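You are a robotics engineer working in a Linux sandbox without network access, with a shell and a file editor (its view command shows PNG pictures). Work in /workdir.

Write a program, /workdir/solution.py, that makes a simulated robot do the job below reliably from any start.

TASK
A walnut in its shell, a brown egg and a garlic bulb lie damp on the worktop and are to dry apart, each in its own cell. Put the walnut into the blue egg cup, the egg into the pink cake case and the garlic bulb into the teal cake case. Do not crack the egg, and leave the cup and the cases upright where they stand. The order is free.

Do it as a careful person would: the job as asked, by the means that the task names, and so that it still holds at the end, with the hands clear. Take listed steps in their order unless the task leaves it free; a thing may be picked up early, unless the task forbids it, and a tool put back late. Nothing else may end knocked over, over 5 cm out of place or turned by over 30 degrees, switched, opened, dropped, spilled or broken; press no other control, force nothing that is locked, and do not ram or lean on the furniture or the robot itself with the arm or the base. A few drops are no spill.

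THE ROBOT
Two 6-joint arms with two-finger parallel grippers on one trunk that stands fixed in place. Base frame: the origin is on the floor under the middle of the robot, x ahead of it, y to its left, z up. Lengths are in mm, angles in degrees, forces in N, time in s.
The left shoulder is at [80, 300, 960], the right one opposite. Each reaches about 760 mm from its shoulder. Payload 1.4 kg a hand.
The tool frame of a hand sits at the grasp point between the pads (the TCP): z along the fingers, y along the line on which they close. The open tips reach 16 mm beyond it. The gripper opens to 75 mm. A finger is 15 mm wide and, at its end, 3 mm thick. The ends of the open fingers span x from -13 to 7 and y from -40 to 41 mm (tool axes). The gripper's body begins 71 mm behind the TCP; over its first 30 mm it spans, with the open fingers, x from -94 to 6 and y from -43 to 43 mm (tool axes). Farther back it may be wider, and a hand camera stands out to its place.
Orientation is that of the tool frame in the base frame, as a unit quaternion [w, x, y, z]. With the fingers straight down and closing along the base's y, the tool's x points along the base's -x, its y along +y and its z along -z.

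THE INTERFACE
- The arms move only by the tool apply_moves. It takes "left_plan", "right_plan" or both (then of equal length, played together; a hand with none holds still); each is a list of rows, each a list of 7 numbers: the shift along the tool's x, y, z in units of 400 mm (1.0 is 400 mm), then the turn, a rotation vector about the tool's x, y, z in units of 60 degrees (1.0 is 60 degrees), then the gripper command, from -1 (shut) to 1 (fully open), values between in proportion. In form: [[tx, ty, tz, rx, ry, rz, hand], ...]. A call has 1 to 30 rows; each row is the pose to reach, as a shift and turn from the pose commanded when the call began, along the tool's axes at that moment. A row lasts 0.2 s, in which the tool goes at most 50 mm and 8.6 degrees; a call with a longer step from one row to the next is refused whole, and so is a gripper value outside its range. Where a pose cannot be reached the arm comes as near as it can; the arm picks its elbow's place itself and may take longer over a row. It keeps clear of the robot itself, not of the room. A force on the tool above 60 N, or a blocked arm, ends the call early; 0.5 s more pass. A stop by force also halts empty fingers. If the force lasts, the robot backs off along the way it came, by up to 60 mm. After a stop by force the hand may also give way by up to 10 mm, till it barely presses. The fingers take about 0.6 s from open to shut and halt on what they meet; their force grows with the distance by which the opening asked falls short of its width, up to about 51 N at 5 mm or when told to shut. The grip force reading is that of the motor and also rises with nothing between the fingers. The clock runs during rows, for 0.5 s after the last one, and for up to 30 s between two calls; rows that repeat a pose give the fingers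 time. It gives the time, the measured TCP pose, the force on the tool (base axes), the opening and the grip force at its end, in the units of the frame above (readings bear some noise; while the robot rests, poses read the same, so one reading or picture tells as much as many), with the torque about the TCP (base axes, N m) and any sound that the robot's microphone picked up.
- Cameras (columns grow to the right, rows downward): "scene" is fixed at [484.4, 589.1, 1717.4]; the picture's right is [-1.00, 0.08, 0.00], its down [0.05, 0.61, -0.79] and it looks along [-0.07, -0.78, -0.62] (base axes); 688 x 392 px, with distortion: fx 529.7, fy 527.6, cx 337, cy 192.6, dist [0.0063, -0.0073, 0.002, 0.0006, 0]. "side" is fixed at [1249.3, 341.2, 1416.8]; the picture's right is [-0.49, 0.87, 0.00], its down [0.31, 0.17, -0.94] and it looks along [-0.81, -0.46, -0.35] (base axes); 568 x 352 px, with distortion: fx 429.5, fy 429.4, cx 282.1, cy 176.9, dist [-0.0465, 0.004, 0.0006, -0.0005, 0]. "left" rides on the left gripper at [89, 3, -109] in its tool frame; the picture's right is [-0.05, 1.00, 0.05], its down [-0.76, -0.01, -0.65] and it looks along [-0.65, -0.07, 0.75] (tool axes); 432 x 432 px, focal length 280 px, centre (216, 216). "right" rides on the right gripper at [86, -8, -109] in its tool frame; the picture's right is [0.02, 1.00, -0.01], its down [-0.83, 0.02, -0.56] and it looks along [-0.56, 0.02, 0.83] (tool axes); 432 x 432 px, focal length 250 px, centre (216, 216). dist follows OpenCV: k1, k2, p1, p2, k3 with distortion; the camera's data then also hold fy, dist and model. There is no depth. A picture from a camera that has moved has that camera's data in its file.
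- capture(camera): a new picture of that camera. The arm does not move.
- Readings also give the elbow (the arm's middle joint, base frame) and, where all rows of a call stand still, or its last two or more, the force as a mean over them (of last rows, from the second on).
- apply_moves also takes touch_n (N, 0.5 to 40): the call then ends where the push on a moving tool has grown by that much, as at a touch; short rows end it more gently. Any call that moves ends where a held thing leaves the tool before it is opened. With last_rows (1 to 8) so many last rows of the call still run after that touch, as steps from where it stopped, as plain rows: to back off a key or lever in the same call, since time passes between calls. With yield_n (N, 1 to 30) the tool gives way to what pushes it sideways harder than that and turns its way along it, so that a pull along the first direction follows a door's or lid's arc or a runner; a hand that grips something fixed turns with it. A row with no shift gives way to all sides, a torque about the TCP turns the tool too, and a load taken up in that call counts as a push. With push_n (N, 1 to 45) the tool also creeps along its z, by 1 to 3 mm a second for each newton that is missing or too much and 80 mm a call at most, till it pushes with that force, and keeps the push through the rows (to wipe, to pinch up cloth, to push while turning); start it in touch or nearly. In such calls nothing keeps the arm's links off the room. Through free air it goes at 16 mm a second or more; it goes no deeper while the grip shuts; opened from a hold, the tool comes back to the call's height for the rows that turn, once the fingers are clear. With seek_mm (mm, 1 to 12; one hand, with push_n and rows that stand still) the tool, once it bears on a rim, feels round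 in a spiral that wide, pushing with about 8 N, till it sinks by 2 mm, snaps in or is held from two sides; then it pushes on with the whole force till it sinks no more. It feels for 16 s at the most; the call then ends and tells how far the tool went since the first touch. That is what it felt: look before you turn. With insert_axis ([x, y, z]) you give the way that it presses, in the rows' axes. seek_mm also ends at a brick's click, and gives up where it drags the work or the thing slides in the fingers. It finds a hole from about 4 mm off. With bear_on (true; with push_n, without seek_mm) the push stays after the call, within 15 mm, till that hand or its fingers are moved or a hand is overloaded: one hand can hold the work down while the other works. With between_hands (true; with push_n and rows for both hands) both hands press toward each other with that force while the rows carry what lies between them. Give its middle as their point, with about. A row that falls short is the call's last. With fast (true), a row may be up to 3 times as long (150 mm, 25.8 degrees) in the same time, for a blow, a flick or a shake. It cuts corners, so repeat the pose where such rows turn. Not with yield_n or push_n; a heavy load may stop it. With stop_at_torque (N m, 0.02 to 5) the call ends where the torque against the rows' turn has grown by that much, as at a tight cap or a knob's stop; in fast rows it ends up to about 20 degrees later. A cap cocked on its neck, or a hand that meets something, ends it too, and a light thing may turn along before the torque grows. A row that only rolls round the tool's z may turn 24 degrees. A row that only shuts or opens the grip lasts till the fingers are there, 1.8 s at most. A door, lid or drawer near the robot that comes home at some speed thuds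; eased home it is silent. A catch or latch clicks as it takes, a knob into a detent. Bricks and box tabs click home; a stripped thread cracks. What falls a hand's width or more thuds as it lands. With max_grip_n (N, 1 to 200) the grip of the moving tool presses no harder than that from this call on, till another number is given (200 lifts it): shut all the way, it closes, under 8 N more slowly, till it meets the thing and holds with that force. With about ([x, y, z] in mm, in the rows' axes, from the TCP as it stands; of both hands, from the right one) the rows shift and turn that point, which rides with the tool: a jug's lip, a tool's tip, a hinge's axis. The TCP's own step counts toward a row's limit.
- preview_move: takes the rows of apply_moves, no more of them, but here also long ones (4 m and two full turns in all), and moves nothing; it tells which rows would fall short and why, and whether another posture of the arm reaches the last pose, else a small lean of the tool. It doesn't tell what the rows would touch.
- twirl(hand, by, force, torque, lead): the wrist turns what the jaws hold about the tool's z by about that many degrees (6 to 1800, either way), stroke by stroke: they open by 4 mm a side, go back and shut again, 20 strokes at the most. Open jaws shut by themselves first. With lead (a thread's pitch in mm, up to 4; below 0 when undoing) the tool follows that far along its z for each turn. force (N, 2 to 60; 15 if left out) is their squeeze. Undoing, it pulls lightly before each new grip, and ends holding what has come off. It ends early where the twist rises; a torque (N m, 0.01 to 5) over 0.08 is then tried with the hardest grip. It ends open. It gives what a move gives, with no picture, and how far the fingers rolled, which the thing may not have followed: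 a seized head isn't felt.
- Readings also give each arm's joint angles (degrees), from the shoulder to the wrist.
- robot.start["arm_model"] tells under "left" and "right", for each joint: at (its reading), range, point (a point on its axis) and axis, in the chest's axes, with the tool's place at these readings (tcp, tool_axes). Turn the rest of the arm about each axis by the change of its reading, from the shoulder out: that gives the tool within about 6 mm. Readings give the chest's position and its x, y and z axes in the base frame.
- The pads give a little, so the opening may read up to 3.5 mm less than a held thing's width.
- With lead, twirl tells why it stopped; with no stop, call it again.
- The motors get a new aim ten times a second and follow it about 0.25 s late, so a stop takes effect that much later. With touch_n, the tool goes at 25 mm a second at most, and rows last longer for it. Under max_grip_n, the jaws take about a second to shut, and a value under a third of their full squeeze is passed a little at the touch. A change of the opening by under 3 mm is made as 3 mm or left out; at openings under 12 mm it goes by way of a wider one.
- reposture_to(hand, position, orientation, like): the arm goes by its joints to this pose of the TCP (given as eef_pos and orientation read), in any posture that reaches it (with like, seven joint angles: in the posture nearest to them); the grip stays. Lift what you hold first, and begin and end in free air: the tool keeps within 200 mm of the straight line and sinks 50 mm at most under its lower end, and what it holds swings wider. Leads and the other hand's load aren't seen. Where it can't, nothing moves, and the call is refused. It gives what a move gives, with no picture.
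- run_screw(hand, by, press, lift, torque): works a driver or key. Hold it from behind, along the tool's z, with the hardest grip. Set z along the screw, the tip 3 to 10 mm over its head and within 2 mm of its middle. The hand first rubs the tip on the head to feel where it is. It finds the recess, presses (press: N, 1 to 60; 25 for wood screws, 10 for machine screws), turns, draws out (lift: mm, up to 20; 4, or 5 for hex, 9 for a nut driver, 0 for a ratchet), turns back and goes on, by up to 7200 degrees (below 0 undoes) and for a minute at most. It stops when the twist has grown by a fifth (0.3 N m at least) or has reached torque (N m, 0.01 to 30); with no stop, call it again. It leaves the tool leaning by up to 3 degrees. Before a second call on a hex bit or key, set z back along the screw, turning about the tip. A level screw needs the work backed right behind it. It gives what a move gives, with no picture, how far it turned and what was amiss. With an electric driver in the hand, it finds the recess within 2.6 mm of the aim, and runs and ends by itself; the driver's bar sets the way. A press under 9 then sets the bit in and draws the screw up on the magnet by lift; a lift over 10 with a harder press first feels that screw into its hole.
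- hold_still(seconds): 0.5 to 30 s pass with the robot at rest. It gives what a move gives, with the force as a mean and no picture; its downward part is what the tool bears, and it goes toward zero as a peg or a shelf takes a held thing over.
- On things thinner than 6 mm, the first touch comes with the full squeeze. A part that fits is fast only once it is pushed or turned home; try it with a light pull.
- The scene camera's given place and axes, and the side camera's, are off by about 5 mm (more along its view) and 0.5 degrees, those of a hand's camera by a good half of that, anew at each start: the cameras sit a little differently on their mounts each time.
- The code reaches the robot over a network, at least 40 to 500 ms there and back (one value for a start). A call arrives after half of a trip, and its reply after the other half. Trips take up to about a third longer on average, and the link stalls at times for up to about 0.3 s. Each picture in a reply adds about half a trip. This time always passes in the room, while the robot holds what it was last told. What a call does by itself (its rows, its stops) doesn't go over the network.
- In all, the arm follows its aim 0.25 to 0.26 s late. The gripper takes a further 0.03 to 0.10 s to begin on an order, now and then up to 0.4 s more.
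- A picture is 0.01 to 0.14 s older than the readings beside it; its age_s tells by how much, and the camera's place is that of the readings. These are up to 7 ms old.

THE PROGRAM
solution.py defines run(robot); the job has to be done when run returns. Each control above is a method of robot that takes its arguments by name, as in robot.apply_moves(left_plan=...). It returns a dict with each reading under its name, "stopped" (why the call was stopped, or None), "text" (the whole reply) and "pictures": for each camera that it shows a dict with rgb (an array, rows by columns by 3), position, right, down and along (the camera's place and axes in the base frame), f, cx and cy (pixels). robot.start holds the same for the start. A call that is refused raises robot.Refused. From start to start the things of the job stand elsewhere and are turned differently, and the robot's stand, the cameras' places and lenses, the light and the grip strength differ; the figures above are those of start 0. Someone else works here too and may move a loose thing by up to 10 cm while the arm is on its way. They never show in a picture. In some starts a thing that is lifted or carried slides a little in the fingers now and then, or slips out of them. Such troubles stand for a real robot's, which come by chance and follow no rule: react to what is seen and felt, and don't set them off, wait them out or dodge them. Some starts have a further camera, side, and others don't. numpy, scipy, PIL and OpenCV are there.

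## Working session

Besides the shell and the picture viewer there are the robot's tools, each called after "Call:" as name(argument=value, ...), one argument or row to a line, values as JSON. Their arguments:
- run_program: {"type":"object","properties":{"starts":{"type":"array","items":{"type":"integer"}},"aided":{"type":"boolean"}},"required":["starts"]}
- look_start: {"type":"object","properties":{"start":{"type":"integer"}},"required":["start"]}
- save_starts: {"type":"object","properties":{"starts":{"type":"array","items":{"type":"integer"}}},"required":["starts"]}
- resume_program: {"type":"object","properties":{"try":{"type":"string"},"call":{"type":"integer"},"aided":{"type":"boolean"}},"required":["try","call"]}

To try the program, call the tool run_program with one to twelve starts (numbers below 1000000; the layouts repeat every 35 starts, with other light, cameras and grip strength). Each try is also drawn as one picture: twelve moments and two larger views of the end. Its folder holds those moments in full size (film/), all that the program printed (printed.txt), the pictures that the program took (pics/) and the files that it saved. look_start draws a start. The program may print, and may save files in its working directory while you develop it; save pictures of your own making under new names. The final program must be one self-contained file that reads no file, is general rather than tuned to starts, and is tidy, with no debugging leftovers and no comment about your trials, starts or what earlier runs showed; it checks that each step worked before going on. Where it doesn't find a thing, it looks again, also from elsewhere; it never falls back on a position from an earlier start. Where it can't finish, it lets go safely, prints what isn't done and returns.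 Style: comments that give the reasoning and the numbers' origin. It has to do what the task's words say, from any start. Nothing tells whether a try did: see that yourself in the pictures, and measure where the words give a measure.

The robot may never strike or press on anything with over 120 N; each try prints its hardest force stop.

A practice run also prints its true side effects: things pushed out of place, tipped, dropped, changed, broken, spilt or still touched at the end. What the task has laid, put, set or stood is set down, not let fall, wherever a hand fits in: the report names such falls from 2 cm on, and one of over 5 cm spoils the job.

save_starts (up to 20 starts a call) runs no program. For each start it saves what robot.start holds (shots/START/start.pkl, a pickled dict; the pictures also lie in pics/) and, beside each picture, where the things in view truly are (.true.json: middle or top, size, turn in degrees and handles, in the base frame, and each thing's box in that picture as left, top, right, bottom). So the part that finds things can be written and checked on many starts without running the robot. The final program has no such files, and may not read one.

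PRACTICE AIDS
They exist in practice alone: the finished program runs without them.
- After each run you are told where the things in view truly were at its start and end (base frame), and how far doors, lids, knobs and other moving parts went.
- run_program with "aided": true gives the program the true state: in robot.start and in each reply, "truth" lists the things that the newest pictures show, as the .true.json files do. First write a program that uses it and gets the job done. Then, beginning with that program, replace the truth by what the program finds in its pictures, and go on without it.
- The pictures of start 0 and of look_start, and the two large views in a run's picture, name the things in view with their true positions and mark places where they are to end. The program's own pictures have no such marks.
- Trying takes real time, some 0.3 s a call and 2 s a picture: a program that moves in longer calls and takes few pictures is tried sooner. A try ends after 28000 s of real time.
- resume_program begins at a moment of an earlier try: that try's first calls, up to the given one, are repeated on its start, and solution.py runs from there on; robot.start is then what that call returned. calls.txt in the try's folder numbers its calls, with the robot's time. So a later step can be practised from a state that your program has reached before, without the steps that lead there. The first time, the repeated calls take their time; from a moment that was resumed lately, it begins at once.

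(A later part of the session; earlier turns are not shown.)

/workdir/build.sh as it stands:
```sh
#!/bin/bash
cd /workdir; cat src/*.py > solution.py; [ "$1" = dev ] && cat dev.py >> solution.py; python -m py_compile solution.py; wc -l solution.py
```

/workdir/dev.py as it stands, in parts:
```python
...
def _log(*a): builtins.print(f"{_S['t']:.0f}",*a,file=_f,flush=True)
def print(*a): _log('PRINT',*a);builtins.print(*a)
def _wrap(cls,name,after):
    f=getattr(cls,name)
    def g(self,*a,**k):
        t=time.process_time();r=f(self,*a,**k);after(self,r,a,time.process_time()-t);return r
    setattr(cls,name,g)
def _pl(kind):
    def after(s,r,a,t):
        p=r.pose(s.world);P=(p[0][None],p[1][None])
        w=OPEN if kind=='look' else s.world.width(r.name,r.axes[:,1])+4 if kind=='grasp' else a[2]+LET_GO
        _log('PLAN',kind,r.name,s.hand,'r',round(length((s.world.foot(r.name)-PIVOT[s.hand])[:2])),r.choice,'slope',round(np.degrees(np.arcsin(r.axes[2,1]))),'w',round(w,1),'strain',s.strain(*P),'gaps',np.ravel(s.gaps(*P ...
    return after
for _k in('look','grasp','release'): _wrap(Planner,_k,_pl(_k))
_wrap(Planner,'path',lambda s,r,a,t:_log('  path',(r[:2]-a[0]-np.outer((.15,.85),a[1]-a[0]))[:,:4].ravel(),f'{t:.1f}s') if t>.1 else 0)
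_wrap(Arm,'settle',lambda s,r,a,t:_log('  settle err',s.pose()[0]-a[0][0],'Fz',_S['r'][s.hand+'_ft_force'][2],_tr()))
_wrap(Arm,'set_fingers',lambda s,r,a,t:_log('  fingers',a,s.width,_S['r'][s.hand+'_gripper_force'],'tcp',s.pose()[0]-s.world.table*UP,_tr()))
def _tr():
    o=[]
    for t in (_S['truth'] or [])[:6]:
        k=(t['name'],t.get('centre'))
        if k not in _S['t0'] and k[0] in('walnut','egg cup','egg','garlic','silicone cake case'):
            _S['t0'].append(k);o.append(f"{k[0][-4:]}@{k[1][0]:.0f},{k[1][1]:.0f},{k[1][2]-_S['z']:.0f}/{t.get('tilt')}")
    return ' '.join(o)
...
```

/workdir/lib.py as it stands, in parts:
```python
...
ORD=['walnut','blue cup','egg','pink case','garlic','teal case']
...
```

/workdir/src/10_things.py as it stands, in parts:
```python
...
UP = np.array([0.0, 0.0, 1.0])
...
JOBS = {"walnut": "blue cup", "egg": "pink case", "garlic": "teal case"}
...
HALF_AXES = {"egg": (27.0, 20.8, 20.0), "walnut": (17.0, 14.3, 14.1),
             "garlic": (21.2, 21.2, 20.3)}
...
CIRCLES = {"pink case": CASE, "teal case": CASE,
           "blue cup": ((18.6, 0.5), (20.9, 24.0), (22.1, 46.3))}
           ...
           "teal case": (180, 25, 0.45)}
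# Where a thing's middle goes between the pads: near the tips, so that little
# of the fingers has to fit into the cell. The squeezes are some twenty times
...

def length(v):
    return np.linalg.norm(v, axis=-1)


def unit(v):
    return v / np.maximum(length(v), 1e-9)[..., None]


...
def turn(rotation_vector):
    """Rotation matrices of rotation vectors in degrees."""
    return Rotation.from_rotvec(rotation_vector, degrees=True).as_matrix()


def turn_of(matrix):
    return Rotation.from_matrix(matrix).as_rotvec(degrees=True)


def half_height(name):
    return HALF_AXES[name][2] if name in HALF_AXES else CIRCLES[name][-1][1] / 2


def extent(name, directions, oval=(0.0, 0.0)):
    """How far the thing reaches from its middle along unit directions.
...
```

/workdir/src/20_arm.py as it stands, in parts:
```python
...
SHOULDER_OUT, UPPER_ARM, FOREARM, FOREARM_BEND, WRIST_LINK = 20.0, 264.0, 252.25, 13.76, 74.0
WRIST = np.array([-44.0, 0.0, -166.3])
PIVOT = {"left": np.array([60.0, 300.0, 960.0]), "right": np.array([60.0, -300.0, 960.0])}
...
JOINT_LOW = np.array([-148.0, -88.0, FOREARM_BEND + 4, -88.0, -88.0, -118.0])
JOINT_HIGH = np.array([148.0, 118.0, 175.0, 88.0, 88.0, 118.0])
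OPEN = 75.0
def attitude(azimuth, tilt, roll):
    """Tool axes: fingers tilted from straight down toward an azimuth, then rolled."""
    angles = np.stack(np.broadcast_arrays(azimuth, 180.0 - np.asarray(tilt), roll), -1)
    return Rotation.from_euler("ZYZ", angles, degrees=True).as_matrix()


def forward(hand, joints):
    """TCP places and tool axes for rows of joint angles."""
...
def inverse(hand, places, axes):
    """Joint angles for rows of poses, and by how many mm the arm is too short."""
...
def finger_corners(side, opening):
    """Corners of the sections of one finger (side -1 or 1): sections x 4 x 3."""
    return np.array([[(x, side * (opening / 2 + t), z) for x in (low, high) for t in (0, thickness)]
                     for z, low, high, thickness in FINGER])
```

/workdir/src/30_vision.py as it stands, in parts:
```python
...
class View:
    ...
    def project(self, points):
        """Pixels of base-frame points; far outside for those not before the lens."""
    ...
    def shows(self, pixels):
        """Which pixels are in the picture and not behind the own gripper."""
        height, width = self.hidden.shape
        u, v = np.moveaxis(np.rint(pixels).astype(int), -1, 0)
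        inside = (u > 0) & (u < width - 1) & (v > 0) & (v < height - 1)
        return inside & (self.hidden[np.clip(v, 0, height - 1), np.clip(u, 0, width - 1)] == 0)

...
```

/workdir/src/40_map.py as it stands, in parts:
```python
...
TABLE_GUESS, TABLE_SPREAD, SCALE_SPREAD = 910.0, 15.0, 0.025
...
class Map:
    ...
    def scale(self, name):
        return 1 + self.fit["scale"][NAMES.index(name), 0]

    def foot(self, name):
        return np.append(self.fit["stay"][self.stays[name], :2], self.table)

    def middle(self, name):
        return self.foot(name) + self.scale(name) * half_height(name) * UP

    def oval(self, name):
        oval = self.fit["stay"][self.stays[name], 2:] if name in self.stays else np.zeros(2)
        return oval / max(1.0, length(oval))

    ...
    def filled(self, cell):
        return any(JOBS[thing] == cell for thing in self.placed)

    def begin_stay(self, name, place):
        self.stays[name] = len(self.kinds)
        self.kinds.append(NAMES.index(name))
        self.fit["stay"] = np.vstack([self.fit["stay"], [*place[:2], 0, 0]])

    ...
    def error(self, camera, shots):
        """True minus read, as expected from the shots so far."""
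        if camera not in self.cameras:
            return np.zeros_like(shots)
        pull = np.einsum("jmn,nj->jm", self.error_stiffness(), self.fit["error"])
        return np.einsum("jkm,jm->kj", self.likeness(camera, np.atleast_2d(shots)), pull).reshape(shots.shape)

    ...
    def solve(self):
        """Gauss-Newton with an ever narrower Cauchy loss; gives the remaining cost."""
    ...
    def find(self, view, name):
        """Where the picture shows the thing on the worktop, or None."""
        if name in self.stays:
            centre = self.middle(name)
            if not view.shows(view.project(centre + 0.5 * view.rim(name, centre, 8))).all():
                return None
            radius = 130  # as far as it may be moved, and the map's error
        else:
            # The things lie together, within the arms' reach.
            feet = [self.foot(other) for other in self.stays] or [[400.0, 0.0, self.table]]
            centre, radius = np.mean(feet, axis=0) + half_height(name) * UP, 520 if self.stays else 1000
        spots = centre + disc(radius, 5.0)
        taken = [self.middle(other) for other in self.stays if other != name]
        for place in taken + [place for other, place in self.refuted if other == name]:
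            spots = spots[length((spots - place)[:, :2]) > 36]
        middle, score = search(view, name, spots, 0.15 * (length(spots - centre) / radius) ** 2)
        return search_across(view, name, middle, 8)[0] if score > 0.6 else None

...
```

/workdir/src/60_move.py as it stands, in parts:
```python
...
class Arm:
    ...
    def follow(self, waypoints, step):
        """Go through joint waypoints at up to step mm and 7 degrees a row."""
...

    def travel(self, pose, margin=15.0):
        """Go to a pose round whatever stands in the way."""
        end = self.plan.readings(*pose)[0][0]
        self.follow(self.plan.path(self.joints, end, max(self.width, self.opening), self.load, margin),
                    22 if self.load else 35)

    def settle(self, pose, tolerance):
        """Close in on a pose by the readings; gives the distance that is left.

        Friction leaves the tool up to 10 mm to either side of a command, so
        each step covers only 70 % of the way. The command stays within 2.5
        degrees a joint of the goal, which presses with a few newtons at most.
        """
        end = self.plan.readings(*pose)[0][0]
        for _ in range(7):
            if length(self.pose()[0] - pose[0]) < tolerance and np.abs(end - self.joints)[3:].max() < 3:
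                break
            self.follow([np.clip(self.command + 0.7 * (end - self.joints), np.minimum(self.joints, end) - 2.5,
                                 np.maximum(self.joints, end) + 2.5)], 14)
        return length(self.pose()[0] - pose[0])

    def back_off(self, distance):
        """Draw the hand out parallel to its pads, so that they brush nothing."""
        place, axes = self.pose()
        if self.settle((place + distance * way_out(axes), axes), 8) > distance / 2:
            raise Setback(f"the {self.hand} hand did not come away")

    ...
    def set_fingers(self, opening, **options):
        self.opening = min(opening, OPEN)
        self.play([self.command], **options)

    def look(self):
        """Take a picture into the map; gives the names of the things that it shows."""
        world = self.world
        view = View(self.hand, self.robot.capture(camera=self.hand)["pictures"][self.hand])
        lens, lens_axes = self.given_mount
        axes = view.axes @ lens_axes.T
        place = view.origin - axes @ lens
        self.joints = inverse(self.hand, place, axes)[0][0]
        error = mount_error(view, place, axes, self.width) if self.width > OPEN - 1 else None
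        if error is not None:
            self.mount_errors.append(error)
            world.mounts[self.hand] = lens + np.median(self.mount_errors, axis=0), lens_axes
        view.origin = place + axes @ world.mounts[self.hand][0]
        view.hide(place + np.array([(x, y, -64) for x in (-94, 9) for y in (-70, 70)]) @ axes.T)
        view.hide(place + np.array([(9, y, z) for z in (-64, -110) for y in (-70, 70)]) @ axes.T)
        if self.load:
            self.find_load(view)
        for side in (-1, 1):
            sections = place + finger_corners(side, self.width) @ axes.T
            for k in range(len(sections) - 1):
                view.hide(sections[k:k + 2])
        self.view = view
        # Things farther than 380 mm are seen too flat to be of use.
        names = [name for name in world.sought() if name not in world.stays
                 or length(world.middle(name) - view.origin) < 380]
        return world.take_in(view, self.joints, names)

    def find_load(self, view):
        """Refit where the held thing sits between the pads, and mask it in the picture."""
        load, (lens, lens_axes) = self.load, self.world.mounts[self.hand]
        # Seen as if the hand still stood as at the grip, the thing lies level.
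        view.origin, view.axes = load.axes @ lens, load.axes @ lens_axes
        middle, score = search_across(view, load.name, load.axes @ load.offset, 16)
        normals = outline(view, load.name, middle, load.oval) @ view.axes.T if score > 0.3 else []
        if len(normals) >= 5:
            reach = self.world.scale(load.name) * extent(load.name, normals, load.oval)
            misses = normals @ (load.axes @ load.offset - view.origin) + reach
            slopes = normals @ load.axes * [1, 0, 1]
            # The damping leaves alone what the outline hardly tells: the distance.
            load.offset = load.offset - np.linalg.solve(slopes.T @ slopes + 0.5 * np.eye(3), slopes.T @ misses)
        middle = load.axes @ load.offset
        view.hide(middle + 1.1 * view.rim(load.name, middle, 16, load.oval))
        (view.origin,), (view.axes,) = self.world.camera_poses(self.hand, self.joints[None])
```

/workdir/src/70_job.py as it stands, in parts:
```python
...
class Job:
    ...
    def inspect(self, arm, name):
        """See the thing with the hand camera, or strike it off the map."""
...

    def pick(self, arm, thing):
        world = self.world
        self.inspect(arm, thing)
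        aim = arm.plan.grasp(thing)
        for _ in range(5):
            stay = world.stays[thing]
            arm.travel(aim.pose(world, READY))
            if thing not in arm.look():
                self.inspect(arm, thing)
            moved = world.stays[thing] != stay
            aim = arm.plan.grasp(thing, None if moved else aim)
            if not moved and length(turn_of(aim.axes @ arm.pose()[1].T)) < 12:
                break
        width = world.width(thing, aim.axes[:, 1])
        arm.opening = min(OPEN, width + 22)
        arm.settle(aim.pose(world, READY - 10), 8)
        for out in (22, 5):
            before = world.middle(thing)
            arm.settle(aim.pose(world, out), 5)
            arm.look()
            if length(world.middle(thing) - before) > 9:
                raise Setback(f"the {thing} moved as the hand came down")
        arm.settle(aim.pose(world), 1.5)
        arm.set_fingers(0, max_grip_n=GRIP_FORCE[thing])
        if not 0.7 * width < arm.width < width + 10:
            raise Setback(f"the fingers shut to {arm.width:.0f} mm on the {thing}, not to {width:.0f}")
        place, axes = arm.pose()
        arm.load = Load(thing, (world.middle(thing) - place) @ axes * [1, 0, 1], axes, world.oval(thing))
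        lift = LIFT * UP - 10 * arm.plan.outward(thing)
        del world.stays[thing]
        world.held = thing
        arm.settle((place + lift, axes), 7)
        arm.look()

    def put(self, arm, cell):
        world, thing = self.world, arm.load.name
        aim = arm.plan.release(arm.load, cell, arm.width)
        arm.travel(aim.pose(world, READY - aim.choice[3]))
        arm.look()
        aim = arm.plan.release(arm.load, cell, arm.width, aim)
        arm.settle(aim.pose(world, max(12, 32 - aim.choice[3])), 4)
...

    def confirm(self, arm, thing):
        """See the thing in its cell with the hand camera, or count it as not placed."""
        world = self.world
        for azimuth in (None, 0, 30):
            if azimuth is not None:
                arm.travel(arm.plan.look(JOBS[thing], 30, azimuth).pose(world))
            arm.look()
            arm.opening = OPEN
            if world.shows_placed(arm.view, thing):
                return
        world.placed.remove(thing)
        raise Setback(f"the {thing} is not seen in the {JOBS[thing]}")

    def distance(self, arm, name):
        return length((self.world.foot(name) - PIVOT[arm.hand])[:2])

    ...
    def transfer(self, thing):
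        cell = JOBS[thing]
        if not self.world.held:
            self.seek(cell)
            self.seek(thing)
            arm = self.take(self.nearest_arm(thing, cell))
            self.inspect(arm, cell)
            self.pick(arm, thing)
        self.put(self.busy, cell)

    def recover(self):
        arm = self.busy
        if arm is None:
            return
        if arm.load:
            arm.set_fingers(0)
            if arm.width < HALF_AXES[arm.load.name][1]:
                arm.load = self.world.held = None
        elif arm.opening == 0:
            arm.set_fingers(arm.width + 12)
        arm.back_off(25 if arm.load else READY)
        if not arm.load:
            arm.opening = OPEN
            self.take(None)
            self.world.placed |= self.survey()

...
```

```bash
cd /workdir && cat > src/50_plan.py <<'EOF'
# ------------------------------------------------------------------ planning

# Bounds of the azimuth (from straight outward), tilt and roll. Leaning outward
# keeps the hand's body on the robot's side, away from what stands at the wall.
ATTITUDES = [(-60, 60), (5, 85), (-115, 115)]
READY = 55.0  # the open tips clear the egg's top from this far out
LIFT = 11.0  # things are carried low: an egg hardly survives a fall of 25 mm
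RANDOM = np.random.default_rng(0)


class Setback(Exception):
    """A step did not work out; the message says what was seen or felt."""


def minimise(cost, bounds, start=None, count=1500):
    """Random search of a box, then ever closer round the best choices."""
    low, high = np.transpose(bounds)
    choices = RANDOM.uniform(low, high, (count, len(low))) if start is None else start[None]
    for spread in (0.15, 0.1, 0.06, 0.04, 0.025, 0.015, 0.007)[3 * (start is not None):]:
        best = choices[np.argsort(cost(choices))[:8]]
        nudges = RANDOM.normal(size=(count // 6, len(low))) * spread * (high - low)
        choices = np.vstack([best, np.clip(RANDOM.choice(best, len(nudges)) + nudges, low, high)])
    return choices[np.argmin(cost(choices))]


def lack(value, least):
    return np.maximum(least - value, 0)


def rotate(axes, vectors):
    return (axes @ vectors[..., None])[..., 0]


def slope(axes):
    """By how many degrees the pads lean from upright."""
    return np.degrees(np.arcsin(np.abs(axes[..., 2, 1])))


def way_out(axes):
    """Half up, half back along the fingers, and parallel to the pads."""
    return rotate(axes, unit((axes[..., 2, :] - UP) * [1, 0, 1]))


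def hand_spheres(lens, lens_axes):
    """Spheres that cover a hand: centre in the tool frame, radius, side of the finger."""
    corners = finger_corners(1, 0)
    edges = [np.linspace(corners[k], corners[k + 1], count, endpoint=False).reshape(-1, 3)
             for k, count in enumerate((2, 2, 2, 1))]
    finger = [(np.concatenate(edges), 0), (np.linspace((-84, 13, -62), (-3, 13, -62), 5), 15)]
    parts = [(points * [1, side, 1], radius, side) for points, radius in finger for side in (-1, 1)]
    parts += [(np.linspace((x, -34, -78), (x, 34, -78), 4), 12, 0) for x in (-85, -3)]
    # The wrist, the camera's bracket, and the camera, a cube of about 23 mm.
    parts += [(np.linspace((WRIST[0], 0, -105), WRIST, 3), 33, 0),
              (np.linspace((-5, 0, -115), lens, 5, endpoint=False), 9, 0),
              ([lens - 12 * lens_axes[:, 2]], 17.5, 0)]
    return np.array([(*point, radius, side) for points, radius, side in parts for point in points])


@dataclass
class Aim:
    """A hand pose tied to a thing: offset (tool frame) goes to shift from its foot."""
    name: str
    shift: np.ndarray
    axes: np.ndarray
    offset: np.ndarray
    choice: np.ndarray

    def pose(self, world, out=0.0, up=0.0):
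        place = world.foot(self.name) + self.shift - rotate(self.axes, self.offset)
        return place + out * way_out(self.axes) + up * UP, self.axes


@dataclass
class Load:
    """A held thing: its middle in the tool frame, and the tool's axes when it was gripped."""
    name: str
    offset: np.ndarray
    axes: np.ndarray
    oval: np.ndarray

    def spheres(self):
        """One sphere at each end, in the form of hand_spheres."""
        half_length, _, radius = HALF_AXES[self.name]
        heading = np.arctan2(self.oval[1], self.oval[0]) / 2
        end = (half_length - radius) * np.array([np.cos(heading), np.sin(heading), 0]) @ self.axes
        return [(*(self.offset + sign * end), radius, 0) for sign in (-1, 1)]


class Planner:
    """Chooses one arm's poses and paths. It reckons in true poses, not readings."""

    def __init__(self, world, hand):
        self.world, self.hand = world, hand

    def readings(self, places, axes):
        """The joint readings that give these poses, and how many mm the arm lacks."""
        joints, short = inverse(self.hand, places, axes)
        return joints - self.world.error(self.hand, joints - self.world.error(self.hand, joints)), short

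    def strain(self, places, axes):
        """By how many mm and degrees poses are out of range; 2 degrees are kept for friction."""
        joints, short = self.readings(places, axes)
        return short + (lack(joints, JOINT_LOW + 2) + lack(JOINT_HIGH - 2, joints)).sum(1)

    def spheres(self, places, axes, opening, load=None):
        spheres = np.vstack([hand_spheres(*self.world.mounts[self.hand]), *(load.spheres() if load else [])])
        local = spheres[:, :3] + np.multiply.outer(opening, spheres[:, 4:] * [0, 0.5, 0])
        points = places[:, None] + local @ axes.transpose(0, 2, 1)
        # The forearm lies above the line from the wrist to the shoulder.
        wrist = places + axes @ WRIST
        forearm = wrist[:, None] + np.array([[50], [100], [150]]) * unit(PIVOT[self.hand] - wrist)[:, None]
        return np.hstack([points, forearm]), np.append(spheres[:, 3], [33, 33, 33])

    def gaps(self, places, axes, opening, load=None, ignore=None):
        """The hand's least distances from the worktop and from the things on it.

        A cell counts as solid: fingers that open inside it wedge there.
        """
        world = self.world
        points, radii = self.spheres(places, axes, opening, load)
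        x, y, z = np.moveaxis(points - world.table * UP, -1, 0).astype(np.float32, order="C")
        nearest = np.full(z.shape, 1e3, np.float32)
        for name in set(world.stays) - {ignore}:
            size = CIRCLES[name][-1] if name in CIRCLES else (HALF_AXES[name][0], 2 * half_height(name))
            (radius, top), foot = np.float32(world.scale(name) * np.array(size)), np.float32(world.foot(name))
            # What lies in a cell stands up to 20 mm over its rim.
            side, above = np.sqrt((x - foot[0]) ** 2 + (y - foot[1]) ** 2) - radius, z - top - 20 * world.filled(name)
            gap = np.where((side > 0) & (above > 0), np.sqrt(side ** 2 + above ** 2), np.maximum(side, above))
            nearest = np.minimum(nearest, gap)
        return np.array([(z - radii).min(1), (nearest - radii).min(1)])

    def aim(self, name, shift, offset, choice):
        x, y, _ = (self.world.foot(name) + shift - PIVOT[self.hand]).T
        azimuth, tilt, roll = choice[..., :3].T
        return Aim(name, shift, attitude(np.degrees(np.arctan2(y, x)) + azimuth, tilt, roll), offset, choice)

    def outward(self, name):
        return unit((self.world.foot(name) - PIVOT[self.hand]) * [1, 1, 0])

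    def awkwardness(self, aim, out=READY):
        """Costs: high for being out of range, small for a stretched elbow and an odd attitude."""
        pose = aim.pose(self.world)
        bend = self.readings(*pose)[0][:, 2] - FOREARM_BEND
        return (10 * (self.strain(*pose) + self.strain(*aim.pose(self.world, out))) + (lack(bend, 30) / 15) ** 2
                + (((aim.choice[:, :3] - [0, 32, 0]) / [30, 25, 70]) ** 2).sum(1))

    def look(self, name, margin, azimuth=0.0):
        """A steep view of the thing from 240 mm, with the hand margin mm clear of everything."""
        def aim_of(choice):
            return self.aim(name, half_height(name) * UP, choice[..., 3:], choice)

        def cost(choices):
            aim = aim_of(choices)
            sight = rotate(aim.axes, aim.offset - self.world.mounts[self.hand][0])
            return (self.awkwardness(aim, 0) + lack(self.gaps(*aim.pose(self.world), OPEN).min(0), margin)
                    + ((choices[:, 0] - azimuth) / 10) ** 2 + lack(choices[:, 1], 28)
                    + ((length(sight) - 240) / 40) ** 2 + 8 * unit(sight)[:, 2])

        return aim_of(minimise(cost, ATTITUDES + [(-10, 15), (0, 0), (80, 200)]))

    def grasp(self, thing, earlier=None):
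        """A grip across the thing's short axis, and the opening with which to go for it.

        Far out the hand has to lie flat and roll to keep its camera off the
        worktop; the lower finger then only fits in with a narrow opening.
        """
        world = self.world

        def aim_of(choice):
            aim = self.aim(thing, world.middle(thing) - world.foot(thing), choice[..., 3:6], choice)
            return aim, np.minimum(world.width(thing, aim.axes[..., 1]) + choice[..., 6], OPEN)

        def cost(choices):
            aim, opening = aim_of(choices)
            above, beside = np.min([self.gaps(*aim.pose(world, out), opening, ignore=thing)
                                    for out in (0, 25, READY)], axis=0)
            return (self.awkwardness(aim) + 2 * lack(above, 2.5) + lack(beside, 16) + 3 * lack(beside, 9)
                    + (slope(aim.axes) / 14) ** 2 + 10 * world.width(thing, aim.axes[..., 1]) / HALF_AXES[thing][1]
                    + (length(aim.offset - GRIP_POINT[thing]) / 1.5) ** 2 + 40 / choices[:, 6])

        bounds = ATTITUDES + [(-5, 4), (0, 0), (2, 11), (7, 22)]
        return aim_of(minimise(cost, bounds, earlier and earlier.choice))

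    def release(self, load, cell, width, earlier=None):
        """The lowest pose over the cell's middle with the fingers 2.5 mm clear of its rim."""
        def aim_of(choice):
            shift = choice[..., 3:4] * UP - choice[..., 4:] * self.outward(cell)
            return self.aim(cell, shift, load.offset, choice)

        def cost(choices):
            aim = aim_of(choices)
            height, short = choices[:, 3:].T
            poses = [aim.pose(self.world, out) for out in (0, 30)]
            others = np.min([self.gaps(*pose, width + LET_GO, ignore=cell)[1] for pose in poses], axis=0)
            return (self.awkwardness(aim) + 5 * lack(self.gaps(*poses[0], width + LET_GO).min(0), 2.5)
                    + lack(others, 14) + lack(choices[:, 1], 28) + (slope(aim.axes) / 20) ** 4
                    + height / 2 + (short / 2) ** 2)

        rim = 2 * half_height(cell)
        return aim_of(minimise(cost, ATTITUDES + [(rim + 6, rim + 38), (0, 8)], earlier and earlier.choice))

    def rest(self, load, middle, width):
        """A pose that sets the load down near middle, within easy reach and with room all round."""
        world, anchor = self.world, next(iter(self.world.stays))

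        def aim_of(choice):
            aim = self.aim(anchor, (middle + choice[..., 3:] - world.foot(anchor)) * [1, 1, 0], load.offset, choice)
            depth = world.scale(load.name) * extent(load.name, aim.axes[..., 2, :] @ load.axes.T, load.oval)
            aim.shift = aim.shift + (depth[..., None] + 1) * UP
            return aim

        def cost(choices):
            aim = aim_of(choices)
            spots = world.foot(anchor) + aim.shift
            above, beside = self.gaps(*aim.pose(world), width + LET_GO)
            return (self.awkwardness(aim) + 3 * lack(above, 2) + lack(beside, 45) / 2 + world.astray(spots)
                    + (slope(aim.axes) / 10) ** 2 + lack(570, length(spots - PIVOT[self.hand])) / 10
                    + length(choices[:, 3:]) / 25)

        return aim_of(minimise(cost, ATTITUDES + [(-220, 220), (-220, 220), (0, 0)]))

    def path(self, start, end, opening, load, margin):
        """Joint waypoints from one reading to another.

        The empty hand goes over what stands in its way; a load stays low and
        rather goes round.
        """
        line = np.linspace(start, end, 25)
        straight, axes = forward(self.hand, line + self.world.error(self.hand, line))
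        aside = np.sin(np.linspace(0, np.pi, 25))[:, None] * unit(np.cross(straight[-1] - straight[0], UP))
        ends = self.gaps(straight[[0, -1]], axes[[0, -1]], opening, load)
        margins = np.array([[LIFT if load else margin], [margin]])

        def track(bend):
            places = straight + bend * aside
            # A degree of turn moves the camera by 1.5 mm.
            steps = length(np.diff(places[:, :2], axis=0)) + 1.5 * length(line[1, 3:] - line[0, 3:])
            run = np.r_[0, np.cumsum(steps)]
            apart = np.abs(run - run[:, None])
            # The margins grow from what the two ends have.
            wanted = np.minimum((ends[..., None] - 0.5 + 0.4 * apart[[0, -1]]).min(1), margins)
            if load:
                places[1:-1, 2] = self.world.table + half_height(load.name)
            for _ in range(50):
                joints = np.clip(inverse(self.hand, places, axes)[0], JOINT_LOW, JOINT_HIGH)
                crowded = lack(self.gaps(*forward(self.hand, joints), opening, load), wanted).max(0)[1:-1]
                if not crowded.any():
                    break
                places[1:-1, 2] += np.where(crowded > 0, np.maximum(crowded, 2), 0)
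            places[:, 2] = (places[:, 2] - 0.9 * apart).max(1)  # ramps instead of steps
            high = lack(self.world.table + 45, places[1:, 2])
            return steps @ (1 + high / 4 + self.world.astray(places[1:])), places

        tracks = map(track, (0, 35, -35, 70, -70, 110, -110) if load else [0])
        joints = self.readings(min(tracks, key=lambda found: found[0])[1], axes)[0]
        return np.clip(np.vstack([joints, end]), JOINT_LOW, JOINT_HIGH)


EOF
python - <<'EOF'
import os
os.chdir('/workdir')
def sub(path, a, b):
    s=open(path).read(); assert s.count(a)==1,(path,a,s.count(a)); open(path,'w').write(s.replace(a,b))
def between(path,a,b,new):
    s=open(path).read(); i=s.index(a); j=s.index(b,i); open(path,'w').write(s[:i]+new+s[j:])
between('src/10_things.py','# Where a thing\'s middle','\n\ndef length','''# Where a thing's middle goes between the pads: 8 to 10 mm behind the tips, so
# that it hangs well into its cell while the tips are still above the rim.
GRIP_POINT = {"walnut": (-1, 0, 8), "egg": (-1, 0, 6), "garlic": (-1, 0, 6)}
GRIP_FORCE = 16  # over twenty times an egg's weight, and half of what cracks it
LET_GO = 7.0  # the pads give by 1 mm, and the opening changes in steps of 3 mm or more
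''')
sub('src/40_map.py','''    def begin_stay(self''','''    def astray(self, places):
        """How far places lie beyond the known free worktop: 30 mm round where things have stood."""
        ways = turn(np.arange(0, 360, 15)[:, None] * UP)[:, :2, 0].T
        return np.maximum((places[:, :2] @ ways - (self.fit["stay"][:, :2] @ ways).max(0)).max(1) - 30, 0)

    def begin_stay(self''')
sub('src/40_map.py','''            if not view.shows(view.project(centre + 0.5 * view.rim(name, centre, 8))).all():''','''            if view.shows(view.project(centre + 0.5 * view.rim(name, centre, 8))).sum() < 5:''')
between('src/60_move.py','    def travel(self','    def settle(self','''    def travel(self, pose, margin=14.0, stay_low=False):
        """Go to a pose clear of what stands in the way; with stay_low, only up to the last climb."""
        end = self.plan.readings(*pose)[0][0]
        path = self.plan.path(self.joints, end, max(self.width, self.opening), self.load, margin)
        if stay_low:
            heights = forward(self.hand, path)[0][:, 2]
            path = path[:np.flatnonzero(heights < heights.min() + 5)[-1] + 1]
        # Friction makes the shoulder trail by over half a degree, or 6 mm of height.
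        path[:, 1] += 0.6 * np.tanh(np.diff(path[:, 1], prepend=self.joints[1]) / 0.2)
        self.follow(path, 22 if self.load else 35)

''')
between('src/60_move.py','    def settle(self','    def back_off(self','''    def settle(self, pose, tolerance):
        """Close in on a pose by the readings; gives the distance that is left.

        Friction leaves the tool up to 10 mm to either side of a command, so
        each step covers only 70 % of the way. A tool that stays 20 mm behind
        its command has met something, and bears on it with some 6 N.
        """
        end = np.clip(self.plan.readings(*pose)[0][0], JOINT_LOW, JOINT_HIGH)
        for step in range(7):
            read, told = forward(self.hand, [self.joints, self.command])[0]
            there = length(self.pose()[0] - pose[0]) < tolerance and np.abs(end - self.joints)[3:].max() < 3
            if there or step > 1 and length(told - read) > 20:
                break
            self.follow([self.command + 0.7 * (end - self.joints)], 14)
        return length(self.pose()[0] - pose[0])

''')
sub('src/60_move.py','''    def look(self):''','''    def let_go(self):
        """Open a little and draw out.

        Fingers that bear on a cell's wall would carry it off, so they close
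        again by 3 mm first; if they were held up, they open anew higher up.
        """
        opening = self.width + LET_GO
        self.load = self.world.held = None
        for _ in range(3):
            self.set_fingers(opening)
            free = self.width > opening - 1.5
            self.set_fingers(self.width - 3.2)
            if free:
                break
            place, axes = self.pose()
            self.settle((place + 6 * UP, axes), 2)
        self.back_off(50)

    def look(self):''')
sub('src/60_move.py','''            # The damping leaves alone what the outline hardly tells: the distance.
            load.offset = load.offset - np.linalg.solve(slopes.T @ slopes + 0.5 * np.eye(3), slopes.T @ misses)''','''            # The outline tells the distance only weakly, and that of lumpy garlic hardly at all.
            damping = (2.0 if load.name == "garlic" else 0.15) * np.eye(3)
            load.offset = load.offset - np.linalg.solve(slopes.T @ slopes + damping, slopes.T @ misses)''')
between('src/70_job.py','    def pick(self','    def confirm(self','''    def pick(self, arm, thing):
        """Grip and lift the thing; tells whether the grip is a sound one."""
        world = self.world
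        self.inspect(arm, thing)
        aim, opening = arm.plan.grasp(thing)
        for _ in range(5):
            stay = world.stays[thing]
            arm.travel(aim.pose(world, READY))
            if thing not in arm.look():
                self.inspect(arm, thing)
            moved = world.stays[thing] != stay
            aim, opening = arm.plan.grasp(thing, None if moved else aim)
            if not moved and length(turn_of(aim.axes @ arm.pose()[1].T)) < 12:
                break
        arm.opening = opening
        arm.settle(aim.pose(world, READY - 10), 8)
        for out, up in (22, 0), (3, 3):
            before = world.middle(thing)
            arm.settle(aim.pose(world, out, up), 4)
            arm.look()
            if length(world.middle(thing) - before) > 9:
                raise Setback(f"the {thing} moved as the hand came down")
        if arm.settle(aim.pose(world), 1.5) > 12:
            raise Setback(f"the hand did not get down to the {thing}")
        arm.set_fingers(0, max_grip_n=GRIP_FORCE)
        width = world.width(thing, aim.axes[:, 1])
        if not 0.7 * width < arm.width < width + 8:
            raise Setback(f"the fingers shut to {arm.width:.0f} mm on the {thing}, not to {width:.0f}")
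        place, axes = arm.pose()
        arm.load = Load(thing, (world.middle(thing) - place) @ axes * [1, 0, 1], axes, world.oval(thing))
        # A stretched arm can only rise if it also draws in.
        lift = LIFT * UP - 4 * arm.plan.outward(thing)
        del world.stays[thing]
        world.held = thing
        arm.settle((place + lift, axes), 5)
        arm.look()
        return (slope(axes) < 20 and length(arm.load.offset - GRIP_POINT[thing]) < 5
                and arm.width < 2 * world.scale(thing) * HALF_AXES[thing][1] + 4)

    def set_down(self, arm):
        load, (place, axes) = arm.load, arm.pose()
        aim = arm.plan.rest(load, place + axes @ load.offset, arm.width)
        arm.travel(aim.pose(self.world, up=LIFT - 2))
        arm.settle(aim.pose(self.world), 2)
        place, axes = arm.pose()
        self.world.begin_stay(load.name, place + axes @ load.offset)
        arm.let_go()

    def put(self, arm, cell):
        world, thing = self.world, arm.load.name
        aim = arm.plan.release(arm.load, cell, arm.width)
        for stay_low in (True, False, False, False):
            arm.travel(aim.pose(world, 4, 8), stay_low=stay_low)
            arm.look()
            aim = arm.plan.release(arm.load, cell, arm.width, aim)
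            if length((aim.pose(world)[0] - arm.pose()[0])[:2]) < 15:
                break
        arm.settle(aim.pose(world, up=7), 3.5)
        if arm.settle(aim.pose(world), 1.5) > 8:
            raise Setback(f"the {thing} did not get down into the {cell}")
        world.placed.add(thing)
        arm.let_go()
        self.confirm(arm, thing)

''')
sub('src/70_job.py','''            self.pick(arm, thing)
''','''            if not self.pick(arm, thing):
                # A poor grip only serves to fetch the thing to where a sound one can be had.
                self.set_down(arm)
                self.pick(arm, thing)
''')
sub('src/70_job.py','''        arm.back_off(25 if arm.load else READY)
        if not arm.load:
''','''        if not arm.load:
            if arm.pose()[0][2] < self.world.table + 80:
                arm.back_off(READY)
''')
sub('src/70_job.py','''        world = self.world
        for azimuth in (0, 25, -25):''','''        world, arm.opening = self.world, OPEN
        for azimuth in (0, 25, -25):''')
between('dev.py','def _pl(kind)','_wrap(Arm,\'settle\'','''def _pl(kind):
    def after(s,r,a,t):
        w=OPEN if kind=='look' else r[1] if kind=='grasp' else a[2]+LET_GO
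        if kind=='grasp': r=r[0]
        p=r.pose(s.world);P=(p[0][None],p[1][None])
        _log('PLAN',kind,r.name,s.hand,'r',round(length((s.world.foot(r.name)+r.shift-PIVOT[s.hand])[:2])),r.choice,'slope',round(slope(r.axes)),'w',round(w,1),'strain',s.strain(*P),'gaps',np.ravel(s.gaps(*P,w,ignore=r.name if kind=='grasp' else None)),'q',s.readings(*P)[0][0],f'{t:.1f}s')
    return after
for _k in('look','grasp','release','rest'): _wrap(Planner,_k,_pl(_k))
def _pa(s,r,a,t):
    if a[3]:
        P,A=forward(s.hand,r+s.world.error(s.hand,r));_log('  carry',np.rint((P+A@a[3].offset)[::2,2]-s.world.table-half_height(a[3].name)).astype(int),f'{t:.1f}s')
_wrap(Planner,'path',_pa)
_wrap(Arm,'travel',lambda s,r,a,t:_log('  travel err',s.pose()[0]-a[0][0],_tr()) if s.load else 0)
''')
EOF
cat > t_plan.py <<'EOF'
from lib import *
class Fake: pass
def setup(s):
    d=pickle.load(open(f'shots/{s}/start.pkl','rb'));T=json.load(open(f'shots/{s}/pics/000_scene.true.json'))['things'][:6]
    r=Fake();r.start=d;j=Job(r);m=j.world;m.fit['table'][0,0]=T[0]['foot_top_z'][0]-TABLE_GUESS
    for n,t in zip(ORD,T):
        m.begin_stay(n,t['centre']);y=np.radians(2*t['yaw']);m.fit['stay'][-1,2:]=np.cos(y),np.sin(y)
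    return j,m
def I(v): return ','.join(str(int(round(x))) for x in v)
if __name__=='__main__':
  for s in map(int,sys.argv[1:]):
    j,m=setup(s)
    for th in sorted(JOBS,key=lambda n:min(j.distance(a,n) for a in j.arms)):
        c=JOBS[th];a=min(j.arms,key=lambda a:max(j.distance(a,n) for n in(th,c)));t0=time.time()
        def info(g,w,ig):
            p=g.pose(m);P=(p[0][None],p[1][None]);return f"{length((m.foot(g.name)+g.shift-PIVOT[a.hand])[:2]):.0f} [{I(g.choice)}] sl{slope(g.axes):.0f} st{a.plan.strain(*P)[0]:.0f} gap {I(np.ravel(a.plan.gaps(*P,w,ignore=ig)))}"
        def carry(p0,p1):
            r=a.plan.path(a.plan.readings(*p0)[0][0],a.plan.readings(*p1)[0][0],w,L,14);P,A=forward(a.hand,r);h=(P+A@L.offset)[:,2]-m.table-half_height(th)
            return f"high {length(np.diff(P[:,:2],axis=0))[h[1:]>20].sum():.0f}mm max {h.max():.0f}"
        g,op=a.plan.grasp(th);w=m.width(th,g.axes[:,1]);o=info(g,op,th);L=Load(th,g.offset,g.axes,m.oval(th));p0=g.pose(m,5,8);mid=m.middle(th);del m.stays[th]
        poor=slope(g.axes)>20 or w>2*HALF_AXES[th][1]+5 or length(g.offset-GRIP_POINT[th])>5;x=''
        if poor:
            q=a.plan.rest(L,mid,w);x='REST '+info(q,w+7,None)+' '+carry(p0,q.pose(m,up=9));p0=q.pose(m,up=9)
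        r=a.plan.release(L,c,w);y=carry(p0,r.pose(m,4,8))
        if poor or th=='egg' and int(y.split()[1][:-2])>110 or slope(r.axes)>15 or len(sys.argv)<5: print(s,th[:3],a.hand[0],o,f'w{w:.0f}',x,'|',info(r,w+LET_GO,None),y,f'{time.time()-t0:.1f}')
        m.placed.add(th)
EOF
./build.sh dev; python t_plan.py $(seq 0 10) $(seq 12 34)
```

```text
1304 solution.py
3 egg r 715 [12,61,-27,0,0,8,16] sl24 st0 gap -2,23 w49 REST 570 [9,36,-2,-111,-169,0] sl1 st0 gap 13,45 high 0mm max 14 | 553 [-3,36,0,41,0] sl0 st0 gap 31,3 high 79mm max 48 0.2
6 egg r 621 [6,42,1,-2,0,6,22] sl1 st0 gap 8,17 w53 REST 569 [4,31,11,-49,-29,0] sl6 st0 gap 6,45 high 0mm max 13 | 479 [-4,44,0,43,0] sl0 st0 gap 31,3 high 71mm max 45 0.2
7 egg r 598 [-37,43,12,-1,0,6,22] sl8 st0 gap 3,33 w47 REST 568 [0,35,-2,-11,-64,0] sl1 st0 gap 9,45 high 0mm max 13 | 466 [1,40,0,43,0] sl0 st0 gap 31,3 high 78mm max 45 0.2
10 gar r 465 [1,32,1,-1,0,6,22] sl0 st0 gap 8,87 w42  | 755 [9,75,-34,57,2] sl33 st0 gap 3,6 high 77mm max 47 0.1
10 egg r 738 [11,65,-40,2,0,6,13] sl35 st0 gap -4,53 w41 REST 569 [-4,33,3,-161,-87,0] sl2 st0 gap 12,46 high 0mm max 15 | 524 [1,40,0,41,0] sl0 st0 gap 31,3 high 74mm max 48 0.2
12 egg r 598 [13,35,-11,-1,0,7,14] sl6 st0 gap 5,16 w51 REST 569 [-3,31,-3,-61,105,0] sl2 st0 gap 9,46 high 0mm max 13 | 425 [-3,34,0,42,0] sl0 st0 gap 31,3 high 80mm max 45 0.2
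14 wal r 715 [-11,58,33,0,0,10,12] sl27 st0 gap -3,38 w29 REST 568 [-2,32,2,-111,-160,0] sl1 st0 gap 7,45 high 28mm max 23 | 521 [-4,33,0,57,0] sl0 st0 gap 49,3 high 99mm max 63 0.2
16 gar r 526 [0,31,1,-1,0,6,22] sl0 st0 gap 8,107 w42  | 729 [-3,67,18,48,0] sl17 st0 gap 4,3 high 68mm max 45 0.1
16 wal r 778 [-13,75,66,1,0,11,7] sl62 st0 gap -8,-8 w29 REST 568 [9,31,2,-174,-169,0] sl1 st0 gap 10,45 high 0mm max 17 | 743 [-4,71,9,57,3] sl8 st0 gap 3,3 high 224mm max 63 0.2
19 wal r 644 [-11,47,5,-1,0,8,22] sl3 st0 gap 3,64 w34 REST 569 [-6,33,3,-76,-17,0] sl1 st0 gap 5,48 high 0mm max 13 | 631 [2,47,0,59,0] sl0 st0 gap 49,2 high 73mm max 62 0.2
21 egg r 642 [26,49,-12,-1,0,6,22] sl9 st0 gap 3,38 w50 REST 569 [-1,35,1,-71,-14,0] sl1 st0 gap 9,75 high 0mm max 12 | 414 [-6,43,0,42,0] sl0 st0 gap 31,3 high 79mm max 44 0.2
22 egg r 678 [12,55,-8,-1,0,6,22] sl7 st0 gap 3,17 w50 REST 518 [-1,30,-9,-156,-44,0] sl4 st0 gap 7,45 high 0mm max 12 | 522 [1,37,0,43,0] sl0 st0 gap 31,3 high 78mm max 45 0.2
23 egg r 736 [19,66,-38,1,0,7,12] sl34 st0 gap -4,62 w44 REST 569 [0,31,1,-150,-86,0] sl0 st0 gap 12,45 high 0mm max 15 | 505 [1,37,0,41,0] sl0 st0 gap 31,3 high 73mm max 45 0.2
26 gar l 517 [-1,32,1,-1,0,6,22] sl0 st0 gap 8,112 w42  | 756 [-3,77,30,66,5] sl29 st0 gap 3,17 high 78mm max 57 0.1
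29 egg r 683 [-10,55,13,-1,0,6,17] sl11 st0 gap 3,45 w49 REST 568 [-17,31,7,-121,0,0] sl4 st0 gap 8,45 high 0mm max 12 | 411 [0,35,0,43,0] sl0 st0 gap 31,2 high 70mm max 44 0.2
30 egg r 651 [28,52,-13,-1,0,6,20] sl10 st0 gap 3,72 w49 REST 569 [0,32,0,-80,-23,0] sl0 st0 gap 9,48 high 0mm max 12 | 354 [5,32,0,43,0] sl0 st0 gap 31,3 high 80mm max 44 0.2
31 wal r 745 [13,67,-45,0,0,10,11] sl41 st0 gap -6,16 w29 REST 569 [-16,34,2,-173,-37,0] sl1 st0 gap 8,46 high 0mm max 16 | 559 [5,38,0,56,0] sl0 st0 gap 49,3 high 78mm max 63 0.2
34 egg l 692 [-5,56,16,0,0,7,18] sl13 st0 gap 3,59 w53 REST 570 [0,32,-3,-123,-82,0] sl1 st0 gap 11,47 high 0mm max 13 | 380 [-6,32,0,41,0] sl0 st0 gap 31,3 high 81mm max 46 0.2
```

Call:
run_program(
  starts=[3,10,16,26],
  aided=true,
)

```text
start 3: the program ran to its end; ended at 168 s after 166 calls; force stops 0; side effects: none; picture: runs/012_start3/film.png
truly, at the start (base frame, mm): walnut middle [663.0, -84.0, 933.0], turned 22.0 degrees; egg cup middle [571.0, 69.0, 942.0], turned -84.0 degrees; egg middle [738.0, -74.0, 940.0], turned 165.0 degrees; silicone cake case middle [589.0, -139.0, 935.0], turned -88.0 degrees; garlic middle [570.0, -283.0, 939.0], turned 102.0 degrees; silicone cake case middle [764.0, -196.0, 935.0], turned 178.0 degrees; dishwasher start button middle [358.0, -377.0, 780.0], slid to -0.0 (shut 0.0, open 2.0); dishwasher program dial middle [357.0, -127.0, 786.0], turned to 0.0 degrees (shut 0.0, open 240.0); checked tea towel middle [413.0, 241.0, 609.0], its own corners [[418.0, 337.0, 363.0], [417.0, 145.0, 355.0], [417.0, 136.0, 539.0], [423.0, 334.0, 537.0]], 4% lying open; right sink cupboard door middle [487.0, 350.0, 510.0], turned to 0.0 degrees (shut 0.0, open 80.0); dishwasher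 door middle [401.0, -213.0, 477.0], turned to -0.0 degrees (shut 0.0, open 88.0)
truly, at the end (base frame, mm): walnut middle [571.0, 69.0, 956.0], turned 78.0 degrees; egg cup middle [571.0, 69.0, 942.0], turned -83.0 degrees; egg middle [586.0, -136.0, 951.0], turned -165.0 degrees; silicone cake case middle [587.0, -136.0, 935.0], turned -83.0 degrees; garlic middle [764.0, -190.0, 944.0], turned 110.0 degrees; silicone cake case middle [762.0, -193.0, 935.0], turned 178.0 degrees; dishwasher start button middle [358.0, -377.0, 780.0], slid to -0.0 (shut 0.0, open 2.0); dishwasher program dial middle [357.0, -127.0, 786.0], turned to 0.0 degrees (shut 0.0, open 240.0); dishwasher power button middle [369.0, -27.0, 780.0], slid to -0.0 (shut 0.0, open 2.0); checked tea towel middle [413.0, 241.0, 609.0], its own corners [[418.0, 337.0, 363.0], [417.0, 145.0, 355.0], [417.0, 136.0, 539.0], [423.0, 334.0, 537.0]], 4% lying open
truly, parts that move: dishwasher start button slides from 0 (shut) to 2 (open) mm: -0 at the start, -0 to -0 on the way, -0 at the end; dishwasher program dial turns from 0 (shut) to 240 (open) degrees: 0 at the start, 0 to 0 on the way, 0 at the end; right sink cupboard door turns from 0 (shut) to 80 (open) degrees: 0 at the start, 0 to 0 on the way, 0 at the end; dishwasher door turns from 0 (shut) to 88 (open) degrees: -0 at the start, -0 to -0 on the way, -0 at the end; dishwasher power button slides from 0 (shut) to 2 (open) mm: -0 at the start, -0 to -0 on the way, -0 at the end

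start 10: the program ran to its end; ended at 219 s after 195 calls; force stops 0; side effects: none; picture: runs/012_start10/film.png
truly, at the start (base frame, mm): walnut middle [572.0, 11.0, 920.0], turned -145.0 degrees; egg cup middle [572.0, -88.0, 930.0], turned -37.0 degrees; egg middle [789.0, -188.0, 926.0], turned 29.0 degrees; silicone cake case middle [569.0, -175.0, 921.0], turned 169.0 degrees; garlic middle [524.0, -325.0, 926.0], turned 121.0 degrees; silicone cake case middle [814.0, -367.0, 921.0], turned -123.0 degrees; dishwasher start button middle [386.0, -417.0, 768.0], slid to -0.0 (shut 0.0, open 2.0); dishwasher program dial middle [387.0, -167.0, 774.0], turned to 0.0 degrees (shut 0.0, open 240.0); checked tea towel middle [447.0, 201.0, 596.0], its own corners [[453.0, 297.0, 350.0], [450.0, 104.0, 342.0], [450.0, 96.0, 526.0], [458.0, 294.0, 524.0]], 4% lying open; right sink cupboard door middle [522.0, 309.0, 497.0], turned to 0.0 degrees (shut 0.0, open 80.0); dishwasher door middle [430.0, -254.0, 464.0], turned to -0.0 degrees (shut 0.0, open 88.0)
truly, at the end (base frame, mm): walnut middle [571.0, -89.0, 942.0], turned -154.0 degrees; egg cup middle [571.0, -88.0, 930.0], turned -40.0 degrees; egg middle [569.0, -174.0, 933.0], turned 44.0 degrees; silicone cake case middle [567.0, -175.0, 921.0], turned 172.0 degrees; garlic middle [816.0, -361.0, 929.0], turned 175.0 degrees; silicone cake case middle [814.0, -362.0, 921.0], turned -93.0 degrees; dishwasher program dial middle [387.0, -167.0, 774.0], turned to 0.0 degrees (shut 0.0, open 240.0); dishwasher start button middle [386.0, -417.0, 768.0], slid to -0.0 (shut 0.0, open 2.0); dishwasher power button middle [400.0, -67.0, 768.0], slid to -0.0 (shut 0.0, open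 2.0)
truly, parts that move: dishwasher start button slides from 0 (shut) to 2 (open) mm: -0 at the start, -0 to -0 on the way, -0 at the end; dishwasher program dial turns from 0 (shut) to 240 (open) degrees: 0 at the start, 0 to 0 on the way, 0 at the end; right sink cupboard door turns from 0 (shut) to 80 (open) degrees: 0 at the start, 0 to 0 on the way, 0 at the end; dishwasher door turns from 0 (shut) to 88 (open) degrees: -0 at the start, -0 to -0 on the way, -0 at the end; dishwasher power button slides from 0 (shut) to 2 (open) mm: -0 at the start, -0 to -0 on the way, -0 at the end
the right hand did not come away

start 16: the program ran to its end; ended at 426 s after 340 calls; force stops 0; side effects: cake case tipped; egg broken; cake case was pushed out of place; picture: runs/012_start16/film.png
truly, at the start (base frame, mm): walnut middle [796.0, -49.0, 915.0], turned 3.0 degrees; egg cup middle [736.0, 15.0, 924.0], turned 175.0 degrees; egg middle [716.0, -125.0, 921.0], turned -41.0 degrees; silicone cake case middle [538.0, -129.0, 916.0], turned -150.0 degrees; garlic middle [586.0, -316.0, 920.0], turned -136.0 degrees; silicone cake case middle [789.0, -308.0, 916.0], turned 178.0 degrees; dishwasher start button middle [424.0, -383.0, 763.0], slid to -0.0 (shut 0.0, open 2.0); dishwasher program dial middle [411.0, -133.0, 769.0], turned to 0.0 degrees (shut 0.0, open 240.0); checked tea towel middle [450.0, 237.0, 591.0], its own corners [[451.0, 334.0, 345.0], [459.0, 141.0, 337.0], [459.0, 133.0, 521.0], [456.0, 331.0, 519.0]], 4% lying open; right sink cupboard door middle [519.0, 350.0, 492.0], turned to 0.0 degrees (shut 0.0, open 80.0); dishwasher door middle [459.0, -217.0, 459.0], turned to -0.0 degrees (shut 0.0, open 88.0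)
truly, at the end (base frame, mm): walnut middle [818.0, -31.0, 915.0], turned -4.0 degrees; egg cup middle [736.0, 15.0, 924.0], turned 175.0 degrees; egg middle [13590.0, -364582.0, -60026.0], turned -175.0 degrees; silicone cake case middle [469.0, -168.0, 866.0], turned 127.0 degrees; garlic middle [789.0, -309.0, 923.0], turned -117.0 degrees; silicone cake case middle [792.0, -310.0, 916.0], turned 179.0 degrees; dishwasher start button middle [424.0, -383.0, 763.0], slid to -0.0 (shut 0.0, open 2.0); dishwasher program dial middle [411.0, -133.0, 769.0], turned to 0.0 degrees (shut 0.0, open 240.0); dishwasher power button middle [418.0, -33.0, 763.0], slid to -0.0 (shut 0.0, open 2.0)
truly, parts that move: dishwasher start button slides from 0 (shut) to 2 (open) mm: -0 at the start, -0 to -0 on the way, -0 at the end; dishwasher program dial turns from 0 (shut) to 240 (open) degrees: 0 at the start, 0 to 0 on the way, 0 at the end; right sink cupboard door turns from 0 (shut) to 80 (open) degrees: 0 at the start, 0 to 0 on the way, 0 at the end; dishwasher door turns from 0 (shut) to 88 (open) degrees: -0 at the start, -0 to -0 on the way, -0 at the end; dishwasher power button slides from 0 (shut) to 2 (open) mm: -0 at the start, -0 to -0 on the way, -0 at the end; kettle lid turns from 0 (shut) to 82 (open) degrees: -0 at the start, -0 to -0 on the way, -0 at the end; kettle switch turns from 0 (shut) to 14 (open) degrees: 0 at the start, 0 to 0 on the way, 0 at the end
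the fingers shut to 0 mm on the walnut, not to 28
the hand did not get down to the walnut
the hand did not get down to the walnut
the hand did not get down to the walnut
the hand did not get down to the walnut
the hand did not get down to the walnut
the egg is not seen in the pink case
the egg is nowhere to be seen
the egg is nowhere to be seen
the egg is nowhere to be seen
the egg is nowhere to be seen
the egg is nowhere to be seen
Not done: the egg is not in the pink case.
Not done: the walnut is not in the blue cup.

start 26: the program ran to its end; ended at 168 s after 120 calls; force stops 0; side effects: none; picture: runs/012_start26/film.png
truly, at the start (base frame, mm): walnut middle [627.0, 576.0, 921.0], turned -43.0 degrees; egg cup middle [492.0, 492.0, 931.0], turned -56.0 degrees; egg middle [695.0, 423.0, 927.0], turned 78.0 degrees; silicone cake case middle [570.0, 401.0, 922.0], turned 116.0 degrees; garlic middle [568.0, 204.0, 926.0], turned -20.0 degrees; silicone cake case middle [821.0, 293.0, 922.0], turned -81.0 degrees; dishwasher power button middle [324.0, 272.0, 768.0], slid to -0.0 (shut 0.0, open 2.0); dishwasher start button middle [587.0, 41.0, 768.0], slid to -0.0 (shut 0.0, open 2.0); corner cupboard door middle [488.0, -273.0, 495.0], turned to 0.0 degrees (shut 0.0, open 100.0)
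truly, at the end (base frame, mm): walnut middle [493.0, 492.0, 944.0], turned -42.0 degrees; egg cup middle [492.0, 492.0, 931.0], turned -56.0 degrees; egg middle [570.0, 400.0, 934.0], turned 52.0 degrees; silicone cake case middle [570.0, 397.0, 922.0], turned 115.0 degrees; garlic middle [824.0, 307.0, 929.0], turned -55.0 degrees; silicone cake case middle [826.0, 308.0, 922.0], turned -77.0 degrees
truly, parts that move: dishwasher power button slides from 0 (shut) to 2 (open) mm: -0 at the start, -0 to -0 on the way, -0 at the end; dishwasher start button slides from 0 (shut) to 2 (open) mm: -0 at the start, -0 to -0 on the way, -0 at the end; corner cupboard door turns from 0 (shut) to 100 (open) degrees: 0 at the start, 0 to 0 on the way, 0 at the end
```

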